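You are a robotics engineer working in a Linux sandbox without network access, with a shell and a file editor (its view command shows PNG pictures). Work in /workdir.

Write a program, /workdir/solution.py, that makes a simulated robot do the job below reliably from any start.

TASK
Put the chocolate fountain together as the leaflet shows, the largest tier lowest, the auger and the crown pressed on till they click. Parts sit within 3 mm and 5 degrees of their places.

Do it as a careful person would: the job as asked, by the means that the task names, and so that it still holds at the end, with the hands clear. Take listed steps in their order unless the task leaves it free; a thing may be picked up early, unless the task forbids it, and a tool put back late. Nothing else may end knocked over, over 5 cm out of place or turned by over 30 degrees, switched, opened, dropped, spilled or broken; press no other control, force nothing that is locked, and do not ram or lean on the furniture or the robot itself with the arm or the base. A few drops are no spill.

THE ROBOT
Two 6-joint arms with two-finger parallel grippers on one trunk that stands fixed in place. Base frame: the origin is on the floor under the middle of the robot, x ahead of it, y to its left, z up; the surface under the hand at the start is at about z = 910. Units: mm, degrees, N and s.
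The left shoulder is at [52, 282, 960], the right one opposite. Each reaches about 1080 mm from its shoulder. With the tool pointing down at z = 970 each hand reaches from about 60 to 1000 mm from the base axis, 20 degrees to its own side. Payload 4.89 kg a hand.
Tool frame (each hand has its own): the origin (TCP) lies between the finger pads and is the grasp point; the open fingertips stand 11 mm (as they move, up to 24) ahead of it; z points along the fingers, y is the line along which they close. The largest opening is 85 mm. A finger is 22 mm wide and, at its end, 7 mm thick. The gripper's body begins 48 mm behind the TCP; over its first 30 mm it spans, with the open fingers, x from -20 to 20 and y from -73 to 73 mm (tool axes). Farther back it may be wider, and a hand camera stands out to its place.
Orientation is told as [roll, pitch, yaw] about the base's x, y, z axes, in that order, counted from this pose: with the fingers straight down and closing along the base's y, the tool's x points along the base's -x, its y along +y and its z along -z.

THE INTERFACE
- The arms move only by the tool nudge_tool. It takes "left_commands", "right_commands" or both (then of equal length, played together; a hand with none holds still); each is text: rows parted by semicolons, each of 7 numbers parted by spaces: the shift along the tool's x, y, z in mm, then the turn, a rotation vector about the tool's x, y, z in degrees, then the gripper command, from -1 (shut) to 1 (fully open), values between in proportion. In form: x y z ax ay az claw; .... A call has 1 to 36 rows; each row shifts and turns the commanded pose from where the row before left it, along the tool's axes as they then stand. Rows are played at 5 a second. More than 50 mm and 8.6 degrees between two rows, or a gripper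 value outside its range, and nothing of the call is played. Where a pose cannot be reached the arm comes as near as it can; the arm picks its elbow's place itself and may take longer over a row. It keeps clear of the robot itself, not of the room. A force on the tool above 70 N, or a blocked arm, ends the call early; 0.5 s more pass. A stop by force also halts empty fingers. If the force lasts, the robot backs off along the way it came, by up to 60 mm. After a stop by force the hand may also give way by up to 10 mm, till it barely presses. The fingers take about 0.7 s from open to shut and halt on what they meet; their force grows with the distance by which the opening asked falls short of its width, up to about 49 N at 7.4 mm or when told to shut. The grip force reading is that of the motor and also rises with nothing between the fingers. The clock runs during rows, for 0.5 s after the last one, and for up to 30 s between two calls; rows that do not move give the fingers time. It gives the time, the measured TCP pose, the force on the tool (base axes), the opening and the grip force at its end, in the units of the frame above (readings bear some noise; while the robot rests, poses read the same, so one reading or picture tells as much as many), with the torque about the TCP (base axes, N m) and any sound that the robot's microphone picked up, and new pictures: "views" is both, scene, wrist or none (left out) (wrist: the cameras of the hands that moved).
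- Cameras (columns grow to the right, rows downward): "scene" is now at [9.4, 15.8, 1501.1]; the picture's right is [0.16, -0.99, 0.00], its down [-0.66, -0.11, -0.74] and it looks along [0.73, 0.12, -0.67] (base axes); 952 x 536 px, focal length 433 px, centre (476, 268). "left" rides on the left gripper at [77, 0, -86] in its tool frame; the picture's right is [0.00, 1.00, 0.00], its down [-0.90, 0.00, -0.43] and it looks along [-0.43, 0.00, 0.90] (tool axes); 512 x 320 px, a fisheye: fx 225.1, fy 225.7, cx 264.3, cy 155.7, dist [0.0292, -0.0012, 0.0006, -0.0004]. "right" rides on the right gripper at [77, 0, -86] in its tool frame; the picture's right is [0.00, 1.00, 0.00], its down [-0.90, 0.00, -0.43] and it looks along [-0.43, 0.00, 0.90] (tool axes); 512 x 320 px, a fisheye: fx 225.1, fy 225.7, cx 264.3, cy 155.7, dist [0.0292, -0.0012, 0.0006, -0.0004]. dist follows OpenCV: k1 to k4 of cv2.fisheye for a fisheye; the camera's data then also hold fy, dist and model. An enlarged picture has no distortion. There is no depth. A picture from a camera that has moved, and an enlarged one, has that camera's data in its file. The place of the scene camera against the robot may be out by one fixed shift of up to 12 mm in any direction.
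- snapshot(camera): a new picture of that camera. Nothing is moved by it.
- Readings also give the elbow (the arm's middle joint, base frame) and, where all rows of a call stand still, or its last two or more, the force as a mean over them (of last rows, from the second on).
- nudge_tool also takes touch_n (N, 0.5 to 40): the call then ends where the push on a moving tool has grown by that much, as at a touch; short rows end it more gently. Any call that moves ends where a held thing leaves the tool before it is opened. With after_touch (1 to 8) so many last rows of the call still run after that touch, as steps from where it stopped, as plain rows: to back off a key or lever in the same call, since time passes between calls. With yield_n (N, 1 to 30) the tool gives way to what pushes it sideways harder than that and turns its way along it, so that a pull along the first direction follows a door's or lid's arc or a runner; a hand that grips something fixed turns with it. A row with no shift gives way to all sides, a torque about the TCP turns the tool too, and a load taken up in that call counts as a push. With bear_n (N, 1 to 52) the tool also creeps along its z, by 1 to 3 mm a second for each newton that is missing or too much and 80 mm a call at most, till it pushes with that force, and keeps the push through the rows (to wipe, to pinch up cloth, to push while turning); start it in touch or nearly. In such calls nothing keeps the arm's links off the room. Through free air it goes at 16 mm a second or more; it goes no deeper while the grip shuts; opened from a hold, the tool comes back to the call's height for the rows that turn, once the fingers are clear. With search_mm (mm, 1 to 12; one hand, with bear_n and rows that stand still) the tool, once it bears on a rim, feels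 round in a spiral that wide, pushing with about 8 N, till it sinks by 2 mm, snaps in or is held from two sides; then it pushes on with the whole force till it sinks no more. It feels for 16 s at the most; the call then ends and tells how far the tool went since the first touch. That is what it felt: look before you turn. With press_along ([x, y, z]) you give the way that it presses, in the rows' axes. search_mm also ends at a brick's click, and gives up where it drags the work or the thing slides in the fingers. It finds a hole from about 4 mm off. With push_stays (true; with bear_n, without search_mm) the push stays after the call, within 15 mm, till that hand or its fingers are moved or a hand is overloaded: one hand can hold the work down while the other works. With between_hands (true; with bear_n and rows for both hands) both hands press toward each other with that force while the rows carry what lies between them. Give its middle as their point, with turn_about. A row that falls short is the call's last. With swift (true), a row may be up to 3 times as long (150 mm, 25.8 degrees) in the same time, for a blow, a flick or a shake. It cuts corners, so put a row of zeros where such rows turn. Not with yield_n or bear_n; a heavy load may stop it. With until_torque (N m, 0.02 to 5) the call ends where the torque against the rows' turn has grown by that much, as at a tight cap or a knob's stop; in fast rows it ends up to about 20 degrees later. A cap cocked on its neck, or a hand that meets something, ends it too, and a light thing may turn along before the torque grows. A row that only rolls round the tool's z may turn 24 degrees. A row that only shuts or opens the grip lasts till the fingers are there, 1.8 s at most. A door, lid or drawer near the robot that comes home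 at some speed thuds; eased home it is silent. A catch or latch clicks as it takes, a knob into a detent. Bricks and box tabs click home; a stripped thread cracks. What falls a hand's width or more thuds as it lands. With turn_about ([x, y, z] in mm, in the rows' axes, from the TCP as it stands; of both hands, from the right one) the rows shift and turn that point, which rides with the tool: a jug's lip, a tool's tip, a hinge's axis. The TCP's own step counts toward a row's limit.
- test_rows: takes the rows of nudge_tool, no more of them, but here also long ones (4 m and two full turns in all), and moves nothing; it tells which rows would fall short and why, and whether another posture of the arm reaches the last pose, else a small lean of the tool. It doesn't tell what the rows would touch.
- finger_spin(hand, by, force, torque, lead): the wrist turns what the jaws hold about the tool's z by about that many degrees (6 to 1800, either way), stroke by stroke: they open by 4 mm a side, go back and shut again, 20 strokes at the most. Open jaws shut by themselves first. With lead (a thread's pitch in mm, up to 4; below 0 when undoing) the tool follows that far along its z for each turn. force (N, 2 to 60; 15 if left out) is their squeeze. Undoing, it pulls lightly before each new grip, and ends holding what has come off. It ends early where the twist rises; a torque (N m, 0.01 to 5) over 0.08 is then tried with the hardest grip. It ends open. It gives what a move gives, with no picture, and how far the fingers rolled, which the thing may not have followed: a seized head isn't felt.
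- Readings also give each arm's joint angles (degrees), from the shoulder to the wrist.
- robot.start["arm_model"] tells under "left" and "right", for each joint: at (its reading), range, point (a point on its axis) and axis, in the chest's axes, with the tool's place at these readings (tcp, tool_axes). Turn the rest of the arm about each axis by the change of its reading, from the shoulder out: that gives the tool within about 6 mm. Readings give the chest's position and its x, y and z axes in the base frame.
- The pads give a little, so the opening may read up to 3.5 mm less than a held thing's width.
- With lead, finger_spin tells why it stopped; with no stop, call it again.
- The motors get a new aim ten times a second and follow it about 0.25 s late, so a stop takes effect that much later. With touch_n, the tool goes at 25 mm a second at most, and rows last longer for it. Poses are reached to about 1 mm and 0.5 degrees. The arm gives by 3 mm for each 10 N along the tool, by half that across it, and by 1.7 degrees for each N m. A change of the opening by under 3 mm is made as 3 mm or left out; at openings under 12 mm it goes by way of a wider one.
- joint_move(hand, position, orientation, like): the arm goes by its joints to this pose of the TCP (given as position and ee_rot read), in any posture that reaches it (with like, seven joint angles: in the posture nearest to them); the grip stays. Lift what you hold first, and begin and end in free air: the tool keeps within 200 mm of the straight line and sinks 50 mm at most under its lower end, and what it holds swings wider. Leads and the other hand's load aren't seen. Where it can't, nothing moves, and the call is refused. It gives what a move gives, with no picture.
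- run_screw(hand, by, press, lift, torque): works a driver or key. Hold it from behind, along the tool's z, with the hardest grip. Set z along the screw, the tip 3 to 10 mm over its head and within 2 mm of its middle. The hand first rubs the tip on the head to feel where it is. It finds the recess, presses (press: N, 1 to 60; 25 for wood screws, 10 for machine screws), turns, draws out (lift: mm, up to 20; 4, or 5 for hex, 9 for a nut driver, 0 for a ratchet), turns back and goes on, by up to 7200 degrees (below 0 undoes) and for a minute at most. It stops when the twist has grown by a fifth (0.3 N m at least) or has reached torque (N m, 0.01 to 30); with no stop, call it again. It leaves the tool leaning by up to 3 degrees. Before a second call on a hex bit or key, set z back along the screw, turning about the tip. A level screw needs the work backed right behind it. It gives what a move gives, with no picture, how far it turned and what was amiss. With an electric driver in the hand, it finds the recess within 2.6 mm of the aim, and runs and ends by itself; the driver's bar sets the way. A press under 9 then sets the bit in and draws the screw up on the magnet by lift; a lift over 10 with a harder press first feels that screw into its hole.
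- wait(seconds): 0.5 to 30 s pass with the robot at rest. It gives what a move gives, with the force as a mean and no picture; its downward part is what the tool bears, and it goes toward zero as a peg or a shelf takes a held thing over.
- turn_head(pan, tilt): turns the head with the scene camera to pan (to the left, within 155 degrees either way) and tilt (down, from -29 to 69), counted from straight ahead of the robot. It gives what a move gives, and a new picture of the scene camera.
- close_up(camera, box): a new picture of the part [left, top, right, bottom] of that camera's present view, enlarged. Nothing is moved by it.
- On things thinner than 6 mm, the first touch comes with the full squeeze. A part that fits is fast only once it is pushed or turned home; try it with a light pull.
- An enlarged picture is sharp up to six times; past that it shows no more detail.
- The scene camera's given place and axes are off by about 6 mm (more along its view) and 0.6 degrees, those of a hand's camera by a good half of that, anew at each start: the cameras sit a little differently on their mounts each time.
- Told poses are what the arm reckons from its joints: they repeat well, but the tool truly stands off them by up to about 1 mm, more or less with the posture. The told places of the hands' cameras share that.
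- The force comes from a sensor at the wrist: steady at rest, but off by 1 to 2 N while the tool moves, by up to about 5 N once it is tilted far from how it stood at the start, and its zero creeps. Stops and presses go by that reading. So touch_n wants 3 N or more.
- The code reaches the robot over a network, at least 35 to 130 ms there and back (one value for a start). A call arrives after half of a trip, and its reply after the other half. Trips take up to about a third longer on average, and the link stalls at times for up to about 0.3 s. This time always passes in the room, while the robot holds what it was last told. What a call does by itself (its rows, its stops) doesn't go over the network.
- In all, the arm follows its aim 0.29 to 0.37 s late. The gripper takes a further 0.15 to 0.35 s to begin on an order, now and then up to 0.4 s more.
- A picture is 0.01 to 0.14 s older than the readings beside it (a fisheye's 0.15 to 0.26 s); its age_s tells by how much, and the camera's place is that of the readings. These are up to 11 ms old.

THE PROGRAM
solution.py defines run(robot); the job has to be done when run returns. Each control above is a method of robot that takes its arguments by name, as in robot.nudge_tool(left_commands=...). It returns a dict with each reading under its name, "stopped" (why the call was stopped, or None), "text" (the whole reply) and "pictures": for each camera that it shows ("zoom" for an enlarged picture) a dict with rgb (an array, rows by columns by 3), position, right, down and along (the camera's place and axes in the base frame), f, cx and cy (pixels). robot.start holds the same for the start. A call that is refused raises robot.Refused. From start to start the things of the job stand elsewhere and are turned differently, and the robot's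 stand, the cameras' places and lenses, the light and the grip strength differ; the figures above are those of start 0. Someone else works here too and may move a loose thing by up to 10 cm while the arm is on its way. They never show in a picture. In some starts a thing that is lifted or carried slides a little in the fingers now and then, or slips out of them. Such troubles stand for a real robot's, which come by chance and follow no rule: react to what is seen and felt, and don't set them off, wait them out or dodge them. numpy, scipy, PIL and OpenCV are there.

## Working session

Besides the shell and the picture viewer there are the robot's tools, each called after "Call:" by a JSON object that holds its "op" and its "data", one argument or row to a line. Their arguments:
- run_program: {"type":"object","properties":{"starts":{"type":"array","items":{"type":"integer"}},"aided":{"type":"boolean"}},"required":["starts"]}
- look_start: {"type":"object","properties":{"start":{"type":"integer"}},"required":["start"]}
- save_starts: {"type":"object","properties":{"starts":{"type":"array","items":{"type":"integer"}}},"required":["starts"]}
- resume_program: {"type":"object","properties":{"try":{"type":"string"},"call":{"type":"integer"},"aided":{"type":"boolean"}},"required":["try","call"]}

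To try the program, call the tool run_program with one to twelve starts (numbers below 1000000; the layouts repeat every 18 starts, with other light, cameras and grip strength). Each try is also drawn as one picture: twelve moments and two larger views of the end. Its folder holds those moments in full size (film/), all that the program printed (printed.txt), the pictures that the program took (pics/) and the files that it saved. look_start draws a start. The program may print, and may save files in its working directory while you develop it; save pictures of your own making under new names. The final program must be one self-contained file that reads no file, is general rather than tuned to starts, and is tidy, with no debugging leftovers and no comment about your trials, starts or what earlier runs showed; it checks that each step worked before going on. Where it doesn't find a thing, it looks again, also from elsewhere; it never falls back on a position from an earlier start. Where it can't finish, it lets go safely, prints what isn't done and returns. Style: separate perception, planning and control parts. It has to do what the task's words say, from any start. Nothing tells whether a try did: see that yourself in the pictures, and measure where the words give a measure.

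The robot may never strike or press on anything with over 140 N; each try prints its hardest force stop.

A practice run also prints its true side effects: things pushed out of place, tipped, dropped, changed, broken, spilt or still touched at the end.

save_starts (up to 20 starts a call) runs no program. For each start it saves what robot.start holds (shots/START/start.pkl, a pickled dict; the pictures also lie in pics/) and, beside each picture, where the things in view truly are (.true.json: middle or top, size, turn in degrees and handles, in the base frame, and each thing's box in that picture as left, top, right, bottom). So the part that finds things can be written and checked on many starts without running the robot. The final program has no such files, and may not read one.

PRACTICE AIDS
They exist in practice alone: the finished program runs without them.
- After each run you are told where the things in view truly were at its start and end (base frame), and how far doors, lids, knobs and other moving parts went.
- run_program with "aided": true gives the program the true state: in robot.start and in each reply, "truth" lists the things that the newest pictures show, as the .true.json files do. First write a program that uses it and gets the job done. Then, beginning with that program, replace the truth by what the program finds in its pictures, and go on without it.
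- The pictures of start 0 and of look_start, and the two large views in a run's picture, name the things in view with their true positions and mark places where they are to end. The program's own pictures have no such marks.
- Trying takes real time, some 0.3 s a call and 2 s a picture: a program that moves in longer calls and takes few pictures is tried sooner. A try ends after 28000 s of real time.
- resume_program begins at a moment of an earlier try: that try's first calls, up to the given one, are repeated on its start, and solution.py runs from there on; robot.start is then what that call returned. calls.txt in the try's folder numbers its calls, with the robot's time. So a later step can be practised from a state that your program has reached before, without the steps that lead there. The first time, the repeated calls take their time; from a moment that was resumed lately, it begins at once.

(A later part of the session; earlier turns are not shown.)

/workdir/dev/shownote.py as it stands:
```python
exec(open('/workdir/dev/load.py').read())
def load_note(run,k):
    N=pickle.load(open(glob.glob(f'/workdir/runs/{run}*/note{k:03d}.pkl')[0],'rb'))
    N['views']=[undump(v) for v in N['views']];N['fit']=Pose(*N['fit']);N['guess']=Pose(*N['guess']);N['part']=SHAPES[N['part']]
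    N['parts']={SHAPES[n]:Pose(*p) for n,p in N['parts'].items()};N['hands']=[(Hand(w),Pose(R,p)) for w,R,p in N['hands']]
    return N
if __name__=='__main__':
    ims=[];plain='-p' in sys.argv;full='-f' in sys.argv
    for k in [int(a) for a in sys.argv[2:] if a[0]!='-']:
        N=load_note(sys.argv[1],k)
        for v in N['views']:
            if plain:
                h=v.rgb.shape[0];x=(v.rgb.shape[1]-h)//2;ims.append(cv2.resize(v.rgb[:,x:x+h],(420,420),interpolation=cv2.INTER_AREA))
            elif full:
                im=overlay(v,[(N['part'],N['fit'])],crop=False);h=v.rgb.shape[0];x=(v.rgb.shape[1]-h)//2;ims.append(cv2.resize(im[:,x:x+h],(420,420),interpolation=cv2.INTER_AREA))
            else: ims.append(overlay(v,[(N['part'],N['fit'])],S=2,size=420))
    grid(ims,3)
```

Call:
{"op": "run_program", "data": {
  "starts": [3018,3019,3020,3021,3022,3023,3025,3027,3029,3031,3032,3035]
}}

```text
start 3018: the program ran to its end; ended at 800 s after 348 calls; force stops 0; side effects: none; picture: runs/040_start3018/film.png
truly, at the start (base frame, mm): fountain motor base middle [603.0, -416.0, 960.0], turned 166.0 degrees; fountain bowl middle [624.0, -218.0, 941.0], turned 98.0 degrees; fountain tower middle [659.0, -87.0, 1009.0], turned 72.0 degrees; large tier middle [516.0, -40.0, 934.0], turned 93.0 degrees; medium tier middle [536.0, 103.0, 934.0], turned -90.0 degrees; small tier middle [498.0, 266.0, 932.0], turned 135.0 degrees; auger guide middle [637.0, 112.0, 928.0], turned -68.0 degrees; auger middle [654.0, 45.0, 1006.0], turned -90.0 degrees; fountain crown middle [659.0, 224.0, 938.0], turned 115.0 degrees; fountain parts board middle [584.0, -15.0, 922.0], turned -90.0 degrees
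truly, at the end (base frame, mm): fountain motor base middle [603.0, -416.0, 960.0], turned 166.0 degrees; fountain bowl middle [602.0, -420.0, 1002.0], turned 103.0 degrees; fountain tower middle [602.0, -420.0, 1074.0], turned 49.0 degrees; large tier middle [602.0, -420.0, 1055.0], turned 111.0 degrees; medium tier middle [601.0, -420.0, 1091.0], turned -123.0 degrees; small tier middle [602.0, -420.0, 1125.0], turned 95.0 degrees; auger guide middle [602.0, -420.0, 1166.0], turned -98.0 degrees; auger middle [602.0, -420.0, 1085.0], turned -115.0 degrees; fountain crown middle [602.0, -420.0, 1171.0], turned 46.0 degrees
truly, parts that move: kitchen scale tare button slides from 0 (shut) to 2 (open) mm: -0 at the start, -0 to -0 on the way, -0 at the end; mixing left drawer slides from 0 (shut) to 355 (open) mm: 0 at the start, 0 to 0 on the way, 0 at the end; baking top drawer slides from 0 (shut) to 355 (open) mm: 0 at the start, 0 to 0 on the way, 0 at the end; baking second drawer slides from 0 (shut) to 355 (open) mm: 0 at the start, 0 to 0 on the way, 0 at the end; grounds drawer slides from 0 (shut) to 80 (open) mm: 0 at the start, 0 to 0 on the way, 0 at the end
large tier, attempt 1: the large tier slipped from the fingers
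small tier, attempt 1: the small tier slipped from the fingers
crown, attempt 1: the crown slipped from the fingers
The fountain is put together.

start 3019: the program ran to its end; ended at 894 s after 418 calls; force stops 0; side effects: none; picture: runs/040_start3019/film.png
truly, at the start (base frame, mm): fountain motor base middle [662.0, -342.0, 960.0], turned -85.0 degrees; fountain bowl middle [573.0, -131.0, 941.0], turned -172.0 degrees; fountain tower middle [859.0, -25.0, 950.0], turned 88.0 degrees; large tier middle [586.0, 39.0, 934.0], turned -92.0 degrees; medium tier middle [581.0, 215.0, 934.0], turned -90.0 degrees; small tier middle [565.0, 337.0, 934.0], turned 10.0 degrees; auger guide middle [678.0, 157.0, 928.0], turned 86.0 degrees; auger middle [699.0, 116.0, 1006.0], turned -92.0 degrees; fountain crown middle [724.0, 339.0, 938.0], turned 90.0 degrees; fountain parts board middle [626.0, 59.0, 922.0], turned -92.0 degrees; bean cup middle [827.0, 340.0, 948.0], turned -180.0 degrees
truly, at the end (base frame, mm): fountain motor base middle [662.0, -342.0, 960.0], turned -85.0 degrees; fountain bowl middle [666.0, -342.0, 1002.0], turned 172.0 degrees; fountain tower middle [666.0, -342.0, 1074.0], turned -11.0 degrees; large tier middle [665.0, -342.0, 1055.0], turned -122.0 degrees; medium tier middle [666.0, -342.0, 1091.0], turned -132.0 degrees; small tier middle [666.0, -343.0, 1125.0], turned -38.0 degrees; auger guide middle [666.0, -342.0, 1166.0], turned -16.0 degrees; auger middle [666.0, -342.0, 1085.0], turned -136.0 degrees; fountain crown middle [666.0, -342.0, 1171.0], turned 45.0 degrees; leaflet middle [634.0, -673.0, 1043.0], turned -92.0 degrees
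truly, parts that move: mill crank turns from 0 (shut) to 360 (open) degrees: 0 at the start, 0 to 0 on the way, 0 at the end; kitchen scale tare button slides from 0 (shut) to 2 (open) mm: -0 at the start, -0 to -0 on the way, -0 at the end; mixing left drawer slides from 0 (shut) to 355 (open) mm: 0 at the start, 0 to 0 on the way, 0 at the end; baking top drawer slides from 0 (shut) to 355 (open) mm: 0 at the start, 0 to 0 on the way, 0 at the end; baking second drawer slides from 0 (shut) to 355 (open) mm: 0 at the start, 0 to 0 on the way, 0 at the end; grounds drawer slides from 0 (shut) to 80 (open) mm: 0 at the start, 0 to 0 on the way, 0 at the end
bowl, attempt 1: the bowl slipped from the fingers
tower, attempt 1: the tower slipped from the fingers
medium tier, attempt 1: the grip on the medium tier is not as planned
The fountain is put together.

start 3020: the program ran to its end; ended at 610 s after 282 calls; force stops 0; side effects: none; picture: runs/040_start3020/film.png
truly, at the start (base frame, mm): fountain motor base middle [533.0, -282.0, 960.0], turned 88.0 degrees; fountain bowl middle [567.0, -68.0, 941.0], turned -100.0 degrees; fountain tower middle [593.0, 100.0, 1009.0], turned -90.0 degrees; large tier middle [483.0, 107.0, 934.0], turned -90.0 degrees; medium tier middle [448.0, 251.0, 934.0], turned 111.0 degrees; small tier middle [445.0, 389.0, 934.0], turned 148.0 degrees; auger guide middle [594.0, 244.0, 928.0], turned -108.0 degrees; auger middle [592.0, 190.0, 1006.0], turned -90.0 degrees; fountain crown middle [602.0, 333.0, 938.0], turned -132.0 degrees; kitchen scale tare button middle [714.0, -85.0, 929.0], slid to -0.0 (shut 0.0, open 2.0); fountain parts board middle [523.0, 129.0, 922.0], turned -90.0 degrees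; orange half middle [720.0, -304.0, 940.0], turned 90.0 degrees; dessert spoon middle [789.0, -172.0, 914.0], turned 178.0 degrees
truly, at the end (base frame, mm): fountain motor base middle [532.0, -282.0, 960.0], turned 88.0 degrees; fountain bowl middle [528.0, -282.0, 1002.0], turned -115.0 degrees; fountain tower middle [528.0, -283.0, 1074.0], turned -120.0 degrees; large tier middle [529.0, -283.0, 1055.0], turned -165.0 degrees; medium tier middle [528.0, -283.0, 1091.0], turned 36.0 degrees; small tier middle [529.0, -282.0, 1125.0], turned 87.0 degrees; auger guide middle [528.0, -282.0, 1166.0], turned -174.0 degrees; auger middle [528.0, -282.0, 1085.0], turned -154.0 degrees; fountain crown middle [528.0, -283.0, 1171.0], turned -172.0 degrees; leaflet middle [539.0, -646.0, 1043.0], turned -89.0 degrees
truly, parts that move: kitchen scale tare button slides from 0 (shut) to 2 (open) mm: -0 at the start, -0 to -0 on the way, -0 at the end; baking top drawer slides from 0 (shut) to 355 (open) mm: 0 at the start, 0 to 0 on the way, 0 at the end; mill crank turns from 0 (shut) to 360 (open) degrees: 0 at the start, 0 to 0 on the way, 0 at the end; mixing left drawer slides from 0 (shut) to 355 (open) mm: 0 at the start, 0 to 0 on the way, 0 at the end; baking second drawer slides from 0 (shut) to 355 (open) mm: 0 at the start, 0 to 0 on the way, 0 at the end; grounds drawer slides from 0 (shut) to 80 (open) mm: 0 at the start, 0 to 0 on the way, 0 at the end
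The fountain is put together.

start 3021: the program ran to its end; ended at 1453 s after 501 calls; force stops 0; side effects: cf auger on the floor; picture: runs/040_start3021/film.png
truly, at the start (base frame, mm): fountain motor base middle [501.0, -349.0, 960.0], turned 11.0 degrees; fountain bowl middle [521.0, -148.0, 941.0], turned -89.0 degrees; fountain tower middle [588.0, 54.0, 1009.0], turned 108.0 degrees; large tier middle [479.0, 24.0, 934.0], turned -89.0 degrees; medium tier middle [469.0, 164.0, 934.0], turned -89.0 degrees; small tier middle [469.0, 328.0, 934.0], turned 139.0 degrees; auger guide middle [642.0, 221.0, 924.0], turned -88.0 degrees; auger middle [588.0, 108.0, 1006.0], turned -89.0 degrees; fountain crown middle [597.0, 325.0, 938.0], turned 135.0 degrees; fountain parts board middle [519.0, 47.0, 922.0], turned -89.0 degrees
truly, at the end (base frame, mm): fountain motor base middle [501.0, -349.0, 960.0], turned 11.0 degrees; fountain bowl middle [501.0, -346.0, 1002.0], turned -103.0 degrees; fountain tower middle [588.0, 54.0, 1009.0], turned 108.0 degrees; large tier middle [479.0, 24.0, 934.0], turned -89.0 degrees; medium tier middle [469.0, 164.0, 934.0], turned -89.0 degrees; small tier middle [469.0, 328.0, 934.0], turned 139.0 degrees; auger guide middle [642.0, 221.0, 924.0], turned -88.0 degrees; auger middle [316.0, -220.0, 11.0], turned -59.0 degrees; fountain crown middle [597.0, 325.0, 938.0], turned 135.0 degrees; leaflet middle [542.0, -692.0, 1043.0], turned -88.0 degrees
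truly, parts that move: baking top drawer slides from 0 (shut) to 355 (open) mm: 0 at the start, 0 to 0 on the way, 0 at the end; kitchen scale tare button slides from 0 (shut) to 2 (open) mm: -0 at the start, -0 to -0 on the way, -0 at the end; press arm turns from -62 (shut) to 0 (open) degrees: -61.8 at the start, -61.8 to -61.8 on the way, -61.8 at the end; mixing left drawer slides from 0 (shut) to 355 (open) mm: 0 at the start, 0 to 0 on the way, 0 at the end
bowl, attempt 1: the bowl is not where it was
auger, attempt 1: the auger is not seen in the hand
auger, attempt 2: the grip on the auger is not as planned
auger, attempt 3: the grip on the auger is not as planned
auger, attempt 4: the auger is not found
auger, attempt 5: the auger is not found
auger, attempt 6: the grip on the auger is not as planned
auger, attempt 7: the auger is not found
auger, attempt 8: no grip found for the auger
Not done: the auger could not be put on. Not in place: auger, tower, large tier, medium tier, small tier, guide, crown.

start 3022: the program ran to its end; ended at 645 s after 291 calls; force stops 0; side effects: none; picture: runs/040_start3022/film.png
truly, at the start (base frame, mm): fountain motor base middle [536.0, -387.0, 960.0], turned 92.0 degrees; fountain bowl middle [540.0, -144.0, 941.0], turned -88.0 degrees; fountain tower middle [596.0, -27.0, 1009.0], turned 5.0 degrees; large tier middle [452.0, 29.0, 934.0], turned 177.0 degrees; medium tier middle [478.0, 166.0, 934.0], turned -88.0 degrees; small tier middle [465.0, 322.0, 934.0], turned 179.0 degrees; auger guide middle [601.0, 159.0, 928.0], turned 122.0 degrees; auger middle [599.0, 114.0, 1006.0], turned -88.0 degrees; fountain crown middle [609.0, 326.0, 938.0], turned -10.0 degrees; orange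 half middle [720.0, -354.0, 940.0], turned 90.0 degrees; orange half middle [732.0, -437.0, 940.0], turned 90.0 degrees; serving board middle [730.0, -437.0, 916.0], turned 90.0 degrees; orange half middle [720.0, -520.0, 940.0], turned 90.0 degrees; kitchen scale tare button middle [714.0, -135.0, 929.0], slid to -0.0 (shut 0.0, open 2.0); dessert spoon middle [789.0, -222.0, 914.0], turned 178.0 degrees; tumbler middle [890.0, -350.0, 960.0], turned 90.0 degrees
truly, at the end (base frame, mm): fountain motor base middle [536.0, -387.0, 960.0], turned 92.0 degrees; fountain bowl middle [531.0, -386.0, 1002.0], turned -108.0 degrees; fountain tower middle [531.0, -386.0, 1074.0], turned -26.0 degrees; large tier middle [532.0, -386.0, 1055.0], turned 173.0 degrees; medium tier middle [531.0, -386.0, 1091.0], turned -162.0 degrees; small tier middle [531.0, -386.0, 1125.0], turned 125.0 degrees; auger guide middle [531.0, -386.0, 1166.0], turned 46.0 degrees; auger middle [531.0, -387.0, 1085.0], turned -119.0 degrees; fountain crown middle [531.0, -386.0, 1171.0], turned -54.0 degrees; leaflet middle [525.0, -726.0, 1043.0], turned -92.0 degrees
truly, parts that move: kitchen scale tare button slides from 0 (shut) to 2 (open) mm: -0 at the start, -0 to -0 on the way, -0 at the end; baking top drawer slides from 0 (shut) to 355 (open) mm: 0 at the start, 0 to 0 on the way, 0 at the end; mill crank turns from 0 (shut) to 360 (open) degrees: 0 at the start, 0 to 0 on the way, 0 at the end; press arm turns from -62 (shut) to 0 (open) degrees: -61.8 at the start, -61.8 to -61.8 on the way, -61.8 at the end; mixing left drawer slides from 0 (shut) to 355 (open) mm: 0 at the start, 0 to 0 on the way, 0 at the end; baking second drawer slides from 0 (shut) to 355 (open) mm: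 0 at the start, 0 to 0 on the way, 0 at the end; grounds drawer slides from 0 (shut) to 80 (open) mm: 0 at the start, 0 to 0 on the way, 0 at the end
bowl, attempt 1: the bowl slipped from the fingers
The fountain is put together.

start 3023: the program ran to its end; ended at 705 s after 294 calls; force stops 0; side effects: none; picture: runs/040_start3023/film.png
truly, at the start (base frame, mm): fountain motor base middle [673.0, -281.0, 960.0], turned -85.0 degrees; fountain bowl middle [701.0, -66.0, 941.0], turned 46.0 degrees; fountain tower middle [762.0, 138.0, 1009.0], turned -16.0 degrees; large tier middle [625.0, 130.0, 934.0], turned -5.0 degrees; medium tier middle [623.0, 258.0, 934.0], turned -89.0 degrees; small tier middle [627.0, 394.0, 934.0], turned 93.0 degrees; auger guide middle [719.0, 310.0, 928.0], turned -57.0 degrees; auger middle [742.0, 201.0, 1006.0], turned -89.0 degrees; fountain crown middle [726.0, 445.0, 934.0], turned 17.0 degrees; fountain parts board middle [673.0, 140.0, 922.0], turned -89.0 degrees; bean cup middle [877.0, 440.0, 948.0], turned -180.0 degrees
truly, at the end (base frame, mm): fountain motor base middle [673.0, -281.0, 960.0], turned -85.0 degrees; fountain bowl middle [678.0, -280.0, 1002.0], turned 31.0 degrees; fountain tower middle [678.0, -280.0, 1074.0], turned -46.0 degrees; large tier middle [678.0, -280.0, 1055.0], turned -35.0 degrees; medium tier middle [679.0, -280.0, 1091.0], turned -134.0 degrees; small tier middle [678.0, -280.0, 1125.0], turned 43.0 degrees; auger guide middle [678.0, -280.0, 1166.0], turned -102.0 degrees; auger middle [677.0, -281.0, 1085.0], turned -94.0 degrees; fountain crown middle [678.0, -280.0, 1171.0], turned -123.0 degrees; leaflet middle [682.0, -637.0,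 1043.0], turned -89.0 degrees
truly, parts that move: kitchen scale tare button slides from 0 (shut) to 2 (open) mm: -0 at the start, -0 to -0 on the way, -0 at the end; mixing left drawer slides from 0 (shut) to 355 (open) mm: 0 at the start, 0 to 0 on the way, 0 at the end; baking top drawer slides from 0 (shut) to 355 (open) mm: 0 at the start, 0 to 0 on the way, 0 at the end; mill crank turns from 0 (shut) to 360 (open) degrees: 0 at the start, 0 to 0 on the way, 0 at the end; baking second drawer slides from 0 (shut) to 355 (open) mm: 0 at the start, 0 to 0 on the way, 0 at the end; grounds drawer slides from 0 (shut) to 80 (open) mm: 0 at the start, 0 to 0 on the way, 0 at the end
The fountain is put together.

start 3025: the program ran to its end; ended at 895 s after 382 calls; force stops 0; side effects: none; picture: runs/040_start3025/film.png
truly, at the start (base frame, mm): fountain motor base middle [504.0, -374.0, 960.0], turned -93.0 degrees; fountain bowl middle [557.0, -176.0, 941.0], turned -63.0 degrees; fountain tower middle [758.0, -37.0, 949.0], turned -93.0 degrees; large tier middle [493.0, 16.0, 934.0], turned -91.0 degrees; medium tier middle [488.0, 156.0, 934.0], turned -91.0 degrees; small tier middle [484.0, 273.0, 934.0], turned -91.0 degrees; auger guide middle [608.0, 148.0, 928.0], turned 65.0 degrees; auger middle [605.0, 95.0, 1006.0], turned -91.0 degrees; fountain crown middle [583.0, 311.0, 938.0], turned 101.0 degrees; fountain parts board middle [533.0, 37.0, 922.0], turned -91.0 degrees; kitchen scale tare button middle [714.0, -135.0, 929.0], slid to -0.0 (shut 0.0, open 2.0); orange half middle [720.0, -354.0, 940.0], turned 90.0 degrees; orange half middle [732.0, -437.0, 940.0], turned 90.0 degrees; dessert spoon middle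 [789.0, -222.0, 914.0], turned 178.0 degrees; serving board middle [730.0, -437.0, 916.0], turned 90.0 degrees; cream jug middle [760.0, 142.0, 960.0], turned 150.0 degrees
truly, at the end (base frame, mm): fountain motor base middle [504.0, -374.0, 960.0], turned -93.0 degrees; fountain bowl middle [508.0, -375.0, 1002.0], turned -77.0 degrees; fountain tower middle [508.0, -374.0, 1074.0], turned -165.0 degrees; large tier middle [508.0, -374.0, 1055.0], turned -78.0 degrees; medium tier middle [508.0, -374.0, 1091.0], turned -59.0 degrees; small tier middle [508.0, -374.0, 1125.0], turned -134.0 degrees; auger guide middle [508.0, -374.0, 1166.0], turned 12.0 degrees; auger middle [508.0, -374.0, 1085.0], turned 143.0 degrees; fountain crown middle [508.0, -374.0, 1171.0], turned 46.0 degrees; leaflet middle [529.0, -682.0, 1043.0], turned -88.0 degrees
truly, parts that move: kitchen scale tare button slides from 0 (shut) to 2 (open) mm: -0 at the start, -0 to -0 on the way, -0 at the end; baking top drawer slides from 0 (shut) to 355 (open) mm: 0 at the start, 0 to 0 on the way, 0 at the end; mill crank turns from 0 (shut) to 360 (open) degrees: 0 at the start, 0 to 0 on the way, 0 at the end; press arm turns from -62 (shut) to 0 (open) degrees: -61.8 at the start, -61.8 to -61.8 on the way, -61.8 at the end; mixing left drawer slides from 0 (shut) to 355 (open) mm: 0 at the start, 0 to 0 on the way, 0 at the end; baking second drawer slides from 0 (shut) to 355 (open) mm: 0 at the start, 0 to 0 on the way, 0 at the end; grounds drawer slides from 0 (shut) to 80 (open) mm: 0 at the start, 0 to 0 on the way, 0 at the end
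auger, attempt 1: the auger slipped from the fingers
large tier, attempt 1: the large tier slipped from the fingers
The fountain is put together.

start 3027: the program ran to its end; ended at 749 s after 313 calls; force stops 0; side effects: none; picture: runs/040_start3027/film.png
truly, at the start (base frame, mm): fountain motor base middle [503.0, -278.0, 960.0], turned 2.0 degrees; fountain bowl middle [508.0, -99.0, 941.0], turned 176.0 degrees; fountain tower middle [741.0, 29.0, 949.0], turned 87.0 degrees; large tier middle [454.0, 94.0, 934.0], turned -15.0 degrees; medium tier middle [474.0, 239.0, 934.0], turned -90.0 degrees; small tier middle [418.0, 400.0, 931.0], turned 135.0 degrees; auger guide middle [625.0, 130.0, 928.0], turned 101.0 degrees; auger middle [592.0, 181.0, 1006.0], turned -90.0 degrees; fountain crown middle [576.0, 390.0, 938.0], turned 12.0 degrees; fountain parts board middle [523.0, 121.0, 922.0], turned -90.0 degrees; cream jug middle [760.0, 242.0, 960.0], turned 150.0 degrees; kitchen scale tare button middle [714.0, -35.0, 929.0], slid to -0.0 (shut 0.0, open 2.0); orange half middle [720.0, -254.0, 940.0], turned 90.0 degrees; bean cup middle [727.0, 440.0, 948.0], turned -180.0 degrees; orange half middle [732.0, -337.0, 940.0], turned 90.0 degrees; dessert spoon middle [789.0, -122.0, 914.0], turned 178.0 degrees
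truly, at the end (base frame, mm): fountain motor base middle [503.0, -278.0, 960.0], turned 2.0 degrees; fountain bowl middle [503.0, -273.0, 1002.0], turned 167.0 degrees; fountain tower middle [502.0, -273.0, 1074.0], turned -62.0 degrees; large tier middle [502.0, -273.0, 1055.0], turned -9.0 degrees; medium tier middle [503.0, -272.0, 1091.0], turned -150.0 degrees; small tier middle [502.0, -273.0, 1125.0], turned 50.0 degrees; auger guide middle [503.0, -273.0, 1166.0], turned 71.0 degrees; auger middle [503.0, -273.0, 1085.0], turned -137.0 degrees; fountain crown middle [502.0, -273.0, 1171.0], turned -33.0 degrees; leaflet middle [533.0, -617.0, 1043.0], turned -87.0 degrees
truly, parts that move: kitchen scale tare button slides from 0 (shut) to 2 (open) mm: -0 at the start, -0 to -0 on the way, -0 at the end; baking top drawer slides from 0 (shut) to 355 (open) mm: 0 at the start, 0 to 0 on the way, 0 at the end; mixing left drawer slides from 0 (shut) to 355 (open) mm: 0 at the start, 0 to 0 on the way, 0 at the end; baking second drawer slides from 0 (shut) to 355 (open) mm: 0 at the start, 0 to 0 on the way, 0 at the end
The fountain is put together.

start 3029: the program ran to its end; ended at 665 s after 289 calls; force stops 0; side effects: none; picture: runs/040_start3029/film.png
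truly, at the start (base frame, mm): fountain motor base middle [510.0, -374.0, 960.0], turned -92.0 degrees; fountain bowl middle [503.0, -169.0, 941.0], turned -3.0 degrees; fountain tower middle [631.0, -84.0, 1009.0], turned -26.0 degrees; large tier middle [502.0, 35.0, 934.0], turned -89.0 degrees; medium tier middle [492.0, 175.0, 934.0], turned -89.0 degrees; small tier middle [471.0, 314.0, 934.0], turned -165.0 degrees; auger guide middle [588.0, 207.0, 928.0], turned -18.0 degrees; auger middle [611.0, 119.0, 1006.0], turned -89.0 degrees; fountain crown middle [612.0, 303.0, 938.0], turned 73.0 degrees; fountain parts board middle [541.0, 58.0, 922.0], turned -89.0 degrees; kitchen scale tare button middle [714.0, -135.0, 929.0], slid to -0.0 (shut 0.0, open 2.0); orange half middle [720.0, -354.0, 940.0], turned 90.0 degrees; orange half middle [732.0, -437.0, 940.0], turned 90.0 degrees; dessert spoon middle [789.0, -222.0, 914.0], turned 178.0 degrees; serving board middle [730.0, -437.0, 916.0], turned 90.0 degrees; cream jug middle [760.0, 142.0, 960.0], turned 150.0 degrees
truly, at the end (base frame, mm): fountain motor base middle [510.0, -374.0, 960.0], turned -92.0 degrees; fountain bowl middle [514.0, -375.0, 1002.0], turned -12.0 degrees; fountain tower middle [514.0, -375.0, 1074.0], turned -42.0 degrees; large tier middle [514.0, -375.0, 1055.0], turned -75.0 degrees; medium tier middle [514.0, -375.0, 1091.0], turned -56.0 degrees; small tier middle [514.0, -375.0, 1125.0], turned 132.0 degrees; auger guide middle [514.0, -375.0, 1166.0], turned -63.0 degrees; auger middle [514.0, -374.0, 1085.0], turned -118.0 degrees; fountain crown middle [514.0, -375.0, 1171.0], turned 34.0 degrees; leaflet middle [522.0, -709.0, 1043.0], turned -87.0 degrees
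truly, parts that move: kitchen scale tare button slides from 0 (shut) to 2 (open) mm: -0 at the start, -0 to -0 on the way, -0 at the end; baking top drawer slides from 0 (shut) to 355 (open) mm: 0 at the start, 0 to 0 on the way, 0 at the end; mill crank turns from 0 (shut) to 360 (open) degrees: 0 at the start, 0 to 0 on the way, 0 at the end; press arm turns from -62 (shut) to 0 (open) degrees: -61.8 at the start, -61.8 to -61.8 on the way, -61.8 at the end; mixing left drawer slides from 0 (shut) to 355 (open) mm: 0 at the start, 0 to 0 on the way, 0 at the end; baking second drawer slides from 0 (shut) to 355 (open) mm: 0 at the start, 0 to 0 on the way, 0 at the end; grounds drawer slides from 0 (shut) to 80 (open) mm: 0 at the start, 0 to 0 on the way, 0 at the end
crown, attempt 1: the grip on the crown is not as planned
The fountain is put together.

start 3031: the program ran to its end; ended at 732 s after 315 calls; force stops 0; side effects: none; picture: runs/040_start3031/film.png
truly, at the start (base frame, mm): fountain motor base middle [610.0, -358.0, 960.0], turned -80.0 degrees; fountain bowl middle [517.0, -152.0, 941.0], turned 19.0 degrees; fountain tower middle [807.0, 73.0, 931.0], turned 62.0 degrees; large tier middle [530.0, 22.0, 934.0], turned -90.0 degrees; medium tier middle [521.0, 162.0, 934.0], turned -90.0 degrees; small tier middle [513.0, 339.0, 933.0], turned 0.0 degrees; auger guide middle [673.0, 198.0, 928.0], turned 51.0 degrees; auger middle [640.0, 105.0, 1006.0], turned -90.0 degrees; fountain crown middle [648.0, 298.0, 938.0], turned 60.0 degrees; fountain parts board middle [570.0, 45.0, 922.0], turned -90.0 degrees; orange half middle [770.0, -354.0, 940.0], turned 90.0 degrees; bean cup middle [777.0, 340.0,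 948.0], turned -180.0 degrees; kitchen scale tare button middle [764.0, -135.0, 929.0], slid to -0.0 (shut 0.0, open 2.0); orange half middle [782.0, -437.0, 940.0], turned 90.0 degrees; cream jug middle [810.0, 142.0, 960.0], turned 150.0 degrees; serving board middle [780.0, -437.0, 916.0], turned 90.0 degrees
truly, at the end (base frame, mm): fountain motor base middle [610.0, -358.0, 960.0], turned -80.0 degrees; fountain bowl middle [615.0, -356.0, 1002.0], turned 1.0 degrees; fountain tower middle [615.0, -356.0, 1074.0], turned 74.0 degrees; large tier middle [615.0, -356.0, 1055.0], turned -120.0 degrees; medium tier middle [615.0, -356.0, 1091.0], turned -139.0 degrees; small tier middle [615.0, -356.0, 1125.0], turned -56.0 degrees; auger guide middle [615.0, -357.0, 1166.0], turned 21.0 degrees; auger middle [615.0, -357.0, 1085.0], turned -111.0 degrees; fountain crown middle [615.0, -356.0, 1171.0], turned 15.0 degrees; leaflet middle [586.0, -675.0, 1043.0], turned -88.0 degrees
truly, parts that move: kitchen scale tare button slides from 0 (shut) to 2 (open) mm: -0 at the start, -0 to -0 on the way, -0 at the end; mill crank turns from 0 (shut) to 360 (open) degrees: 0 at the start, 0 to 0 on the way, 0 at the end; mixing left drawer slides from 0 (shut) to 355 (open) mm: 0 at the start, 0 to 0 on the way, 0 at the end; baking top drawer slides from 0 (shut) to 355 (open) mm: 0 at the start, 0 to 0 on the way, 0 at the end; baking second drawer slides from 0 (shut) to 355 (open) mm: 0 at the start, 0 to 0 on the way, 0 at the end; grounds drawer slides from 0 (shut) to 80 (open) mm: 0 at the start, 0 to 0 on the way, 0 at the end
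bowl, attempt 1: the bowl is not where it was
The fountain is put together.

start 3032: the program ran to its end; ended at 673 s after 290 calls; force stops 0; side effects: none; picture: runs/040_start3032/film.png
truly, at the start (base frame, mm): fountain motor base middle [524.0, -434.0, 960.0], turned -5.0 degrees; fountain bowl middle [568.0, -232.0, 941.0], turned -92.0 degrees; fountain tower middle [795.0, -115.0, 949.0], turned 93.0 degrees; large tier middle [535.0, -57.0, 934.0], turned -92.0 degrees; medium tier middle [502.0, 77.0, 934.0], turned 85.0 degrees; small tier middle [535.0, 219.0, 934.0], turned -119.0 degrees; auger guide middle [616.0, 102.0, 928.0], turned 16.0 degrees; auger middle [647.0, 21.0, 1006.0], turned -92.0 degrees; fountain crown middle [671.0, 217.0, 938.0], turned 179.0 degrees; fountain parts board middle [575.0, -37.0, 922.0], turned -92.0 degrees; cream jug middle [810.0, 92.0, 960.0], turned 150.0 degrees; bean cup middle [777.0, 290.0, 948.0], turned -180.0 degrees
truly, at the end (base frame, mm): fountain motor base middle [524.0, -434.0, 960.0], turned -5.0 degrees; fountain bowl middle [524.0, -429.0, 1002.0], turned -86.0 degrees; fountain tower middle [524.0, -429.0, 1074.0], turned 165.0 degrees; large tier middle [525.0, -429.0, 1055.0], turned -77.0 degrees; medium tier middle [525.0, -429.0, 1091.0], turned 123.0 degrees; small tier middle [524.0, -429.0, 1125.0], turned -167.0 degrees; auger guide middle [524.0, -429.0, 1166.0], turned -15.0 degrees; auger middle [524.0, -430.0, 1085.0], turned -127.0 degrees; fountain crown middle [524.0, -429.0, 1171.0], turned 154.0 degrees
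truly, parts that move: kitchen scale tare button slides from 0 (shut) to 2 (open) mm: -0 at the start, -0 to -0 on the way, -0 at the end; mixing left drawer slides from 0 (shut) to 355 (open) mm: 0 at the start, 0 to 0 on the way, 0 at the end; baking top drawer slides from 0 (shut) to 355 (open) mm: 0 at the start, 0 to 0 on the way, 0 at the end; reamer turns from 0 (shut) to 360 (open) degrees: 0 at the start, 0 to 0 on the way, 0 at the end; baking second drawer slides from 0 (shut) to 355 (open) mm: 0 at the start, 0 to 0 on the way, 0 at the end; grounds drawer slides from 0 (shut) to 80 (open) mm: 0 at the start, 0 to 0 on the way, 0 at the end
The fountain is put together.

start 3035: the program ran to its end; ended at 784 s after 374 calls; force stops 0; side effects: none; picture: runs/040_start3035/film.png
truly, at the start (base frame, mm): fountain motor base middle [573.0, -378.0, 960.0], turned -90.0 degrees; fountain bowl middle [560.0, -194.0, 941.0], turned 87.0 degrees; fountain tower middle [684.0, -67.0, 1009.0], turned -103.0 degrees; large tier middle [544.0, 13.0, 934.0], turned -90.0 degrees; medium tier middle [557.0, 150.0, 934.0], turned 106.0 degrees; small tier middle [495.0, 336.0, 931.0], turned 20.0 degrees; auger guide middle [702.0, 13.0, 923.0], turned 84.0 degrees; auger middle [654.0, 95.0, 1006.0], turned -90.0 degrees; fountain crown middle [632.0, 303.0, 938.0], turned 83.0 degrees; fountain parts board middle [584.0, 35.0, 922.0], turned -90.0 degrees
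truly, at the end (base frame, mm): fountain motor base middle [573.0, -378.0, 960.0], turned -90.0 degrees; fountain bowl middle [577.0, -379.0, 1002.0], turned 72.0 degrees; fountain tower middle [578.0, -379.0, 1074.0], turned -119.0 degrees; large tier middle [578.0, -379.0, 1055.0], turned -142.0 degrees; medium tier middle [578.0, -379.0, 1091.0], turned 57.0 degrees; small tier middle [578.0, -379.0, 1125.0], turned -38.0 degrees; auger guide middle [578.0, -378.0, 1166.0], turned -25.0 degrees; auger middle [578.0, -378.0, 1085.0], turned -130.0 degrees; fountain crown middle [578.0, -379.0, 1171.0], turned 40.0 degrees; leaflet middle [580.0, -718.0, 1043.0], turned -91.0 degrees
truly, parts that move: kitchen scale tare button slides from 0 (shut) to 2 (open) mm: -0 at the start, -0 to -0 on the way, -0 at the end; mixing left drawer slides from 0 (shut) to 355 (open) mm: 0 at the start, 0 to 0 on the way, 0 at the end; baking top drawer slides from 0 (shut) to 355 (open) mm: 0 at the start, 0 to 0 on the way, 0 at the end; baking second drawer slides from 0 (shut) to 355 (open) mm: 0 at the start, 0 to 0 on the way, 0 at the end; grounds drawer slides from 0 (shut) to 80 (open) mm: 0 at the start, 0 to 0 on the way, 0 at the end
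bowl, attempt 1: the bowl is not where it was
tower, attempt 1: the tower slipped from the fingers
small tier, attempt 1: the small tier slipped from the fingers
The fountain is put together.
```

```bash
cd /workdir; sed -n '/== auger/,/attempt 4/p' runs/040_start3021/log.txt | cut -c1-165 | head -60
```

```text
[74] == auger
[79] #8 confirm auger [586.52 107.71 917.26] d [ 0.01 -0.56 -0.33] tilt 0.41 m 0.59 [0.16 0.52]
[79] own [586.22 105.69 919.43] 0.56
[79]   -> [586.27 105.84 919.  ]
[84] gripped right 21.60 42.00 [ 0.  -0.1  1.1] [ 0.7   0.67 -0.8 ]
[91]    own scene [ 0.06 -0.12 -0.1 ] 0.57 left [0.19 0.36 0.27] 0.49 right [-0.31  0.48 -1.33] 0.26
[91] #9 mate bowl [ 500.33 -346.05  980.  ] d [ 0.16 -0.18  0.  ] tilt 0.00 m 0.49 []
[91] shifts [ 0.37 -0.06  1.37] [-0.15 -1.39  1.32] [ 0.29 -0.45  1.06]
[91]    own scene [ 0.06 -0.02 -0.05] 0.17 left [-0.78  0.34  0.08] 0.11 right [-1.46  0.7   0.29] 0.14
[91] #10 held auger [ 493.1  -349.67 1023.93] d [ -6.52  -2.84 -11.36] tilt 5.31 m 0.14 []
[91] auger, attempt 1: the auger is not seen in the hand
[95] STOPPED stopped in row 12 (right hand): the held thing left the tool; the commanded pose is now the measured one
[96] HEARD thud, thud
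[106] fountain [-0.96  0.1   0.54] 0.59
[106] place [ 615. -127.  932.] 88.82
[110] #11 confirm auger [ 616.91 -214.9   930.55] d [-0.67 -0.48  0.72] tilt 89.97 m 0.24 [0.19 0.27]
[110] place [604. -72. 941.] 85.10
[113] #12 confirm auger [ 609.66 -159.17  936.79] d [-2.99 -0.45  2.79] tilt 87.40 m 0.15 [0.03 0.25]
[113] place [623. -76. 924.] 88.13
[116] #13 confirm auger [ 626.62 -165.94  920.73] d [-0.06 -3.15  0.04] tilt 89.95 m 0.23 [0.2  0.23]
[131] place [405. 142. 920.] 90.65
[134] #14 confirm auger [406.17  59.81 923.77] d [1.2  4.88 2.87] tilt 89.72 m 0.15 [0.14 0.15]
[134] place [409. 166. 927.] 90.99
[137] #15 confirm auger [405.99  78.96 923.84] d [-2.98 -0.38 -5.16] tilt 90.01 m 0.13 [0.14 0.1 ]
[137] place [ 411. -247.  931.] 89.75
[140] #16 confirm auger [ 412.01 -161.16  928.2 ] d [ 1.61 -0.76 -2.7 ] tilt 88.20 m 0.11 [0.1  0.11]
[143] #17 confirm auger [ 616.62 -214.75  930.81] d [-0.29  0.15  0.26] tilt 89.94 m 0.23 [0.18 0.27]
[147] #18 confirm auger [ 612.58 -211.4   934.64] d [-4.04  3.35  3.84] tilt 93.20 m 0.16 [0.06 0.24]
[151] #19 confirm auger [ 616.37 -215.87  931.05] d [-0.25 -1.12  0.24] tilt 89.98 m 0.23 [0.19 0.26]
[158] gripped left 0.00 32.30 [-0.7 -0.5  0.2] [ 0.43 -0.22  0.52]
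[159] auger, attempt 2: the grip on the auger is not as planned
[169] fountain [-0.96  0.1   0.55] 0.59
[169] place [ 614. -118.  932.] 88.51
[173] #20 confirm auger [ 616.99 -204.77  930.31] d [-0.76 -0.34  0.78] tilt 89.88 m 0.24 [0.2  0.26]
[173] place [615. -75. 931.] 91.04
[176] #21 confirm auger [613.68  11.43 930.96] d [ 1.82 -0.43 -1.85] tilt 90.02 m 0.22 [0.17 0.26]
[176] place [ 626.   -0. 1006.] 0.86
[179] #22 confirm auger [626.71  -0.26 918.62] d [ 0.68 -1.12 -0.44] tilt 0.35 m 0.10 [0.07 0.1 ]
[194] place [405.  99. 920.] 90.50
[197] #23 confirm auger [405.91  13.89 925.1 ] d [0.57 2.02 4.13] tilt 90.04 m 0.15 [0.14 0.14]
[197] place [409. 167. 928.] 90.96
[200] #24 confirm auger [405.52  79.23 924.65] d [-3.49 -0.77 -4.31] tilt 90.09 m 0.13 [0.14 0.11]
[200] place [634.  -1. 998.] 0.92
[203] #25 confirm auger [635.84   0.93 911.26] d [0.84 0.36 0.64] tilt 1.61 m 0.14 [0.06 0.17]
[206] #26 confirm auger [ 616.82 -205.14  930.49] d [-0.17 -0.37  0.17] tilt 89.97 m 0.24 [0.19 0.26]
[211] #27 confirm auger [ 621.83 -205.52  925.76] d [ 5.01 -0.38 -4.73] tilt 90.00 m 0.23 [0.17 0.26]
[215] #28 confirm auger [ 616.11 -205.16  931.15] d [-0.72 -0.02  0.66] tilt 89.94 m 0.24 [0.2  0.26]
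[222] gripped left 0.00 33.50 [-1.  -0.3 -0.1] [-0.46  0.09 -0.54]
[223] auger, attempt 3: the grip on the auger is not as planned
[234] fountain [-0.95 -0.01  0.54] 0.59
[234] place [615. -75. 931.] 91.05
[237] #29 confirm auger [613.66  11.68 930.99] d [ 1.84 -0.07 -1.85] tilt 90.09 m 0.22 [0.17 0.25]
[237] place [624. -97. 922.] 88.33
[240] #30 confirm auger [624.17 -12.4  921.28] d [-1.53 -2.8   1.52] tilt 90.13 m 0.25 [0.22 0.26]
[240] place [ 626.   -1. 1006.] 0.85
[243] #31 confirm auger [628.25   0.75 919.03] d [ 2.26  0.01 -0.04] tilt 2.61 m 0.14 [0.07 0.16]
[258] place [405. 142. 920.] 90.66
[261] #32 confirm auger [406.18  54.31 923.84] d [ 1.12 -0.89  3.04] tilt 89.85 m 0.15 [0.14 0.14]
[261] place [409. 168. 927.] 90.97
[264] #33 confirm auger [406.2   82.56 923.46] d [-2.93  1.91 -5.2 ] tilt 89.98 m 0.14 [0.15 0.11]
```

```bash
cd /workdir && ls && ls src dev && wc -l src/*.py && python3 dev/shownote.py 040_start3021 10 -f
```

```text
__pycache__
dev
mont.py
pics
runs
shots
solution.py
src
start0
dev:
brief.sh
build.sh
bundle.py
cal007_raw.pkl
cal007_zoom.pkl
callib.py
dbg.py
explib.py
g1.py
g2.py
g3.py
g4.py
g5.py
g6.py
g7.py
g8.py
h1.py
h2.py
h3.py
h4.py
h5.py
h6.py
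h7.py
h8.py
hull0.py
hull1.py
hull2.py
jug0.py
jug1.py
load.py
mont.py
recal.py
recal2.py
shownote.py
state.py
sub.py
t1.py
t10.py
t11.py
t12.py
t13.py
t14.py
t15.py
t16.py
t17.py
t18.py
t19.py
t2.py
t20.py
t21.py
t22.py
t23.py
t24.py
t3.py
t4.py
t5.py
t6.out
t6.py
t7.py
t8.py
t9.py
tail_a.py
tail_data.py
tail_drop.py
tail_over.py
tail_p.py
tail_state.py
tail_survey.py
tail_x.py
tight.py
tight2.py
ves1.py

src:
00_head.py
10_shapes.py
20_camera.py
30_fit.py
35_find.py
40_plan.py
50_control.py
60_look.py
70_job.py
   104 src/00_head.py
   344 src/10_shapes.py
   138 src/20_camera.py
   217 src/30_fit.py
   259 src/35_find.py
   497 src/40_plan.py
   199 src/50_control.py
   242 src/60_look.py
   267 src/70_job.py
  2267 total
```

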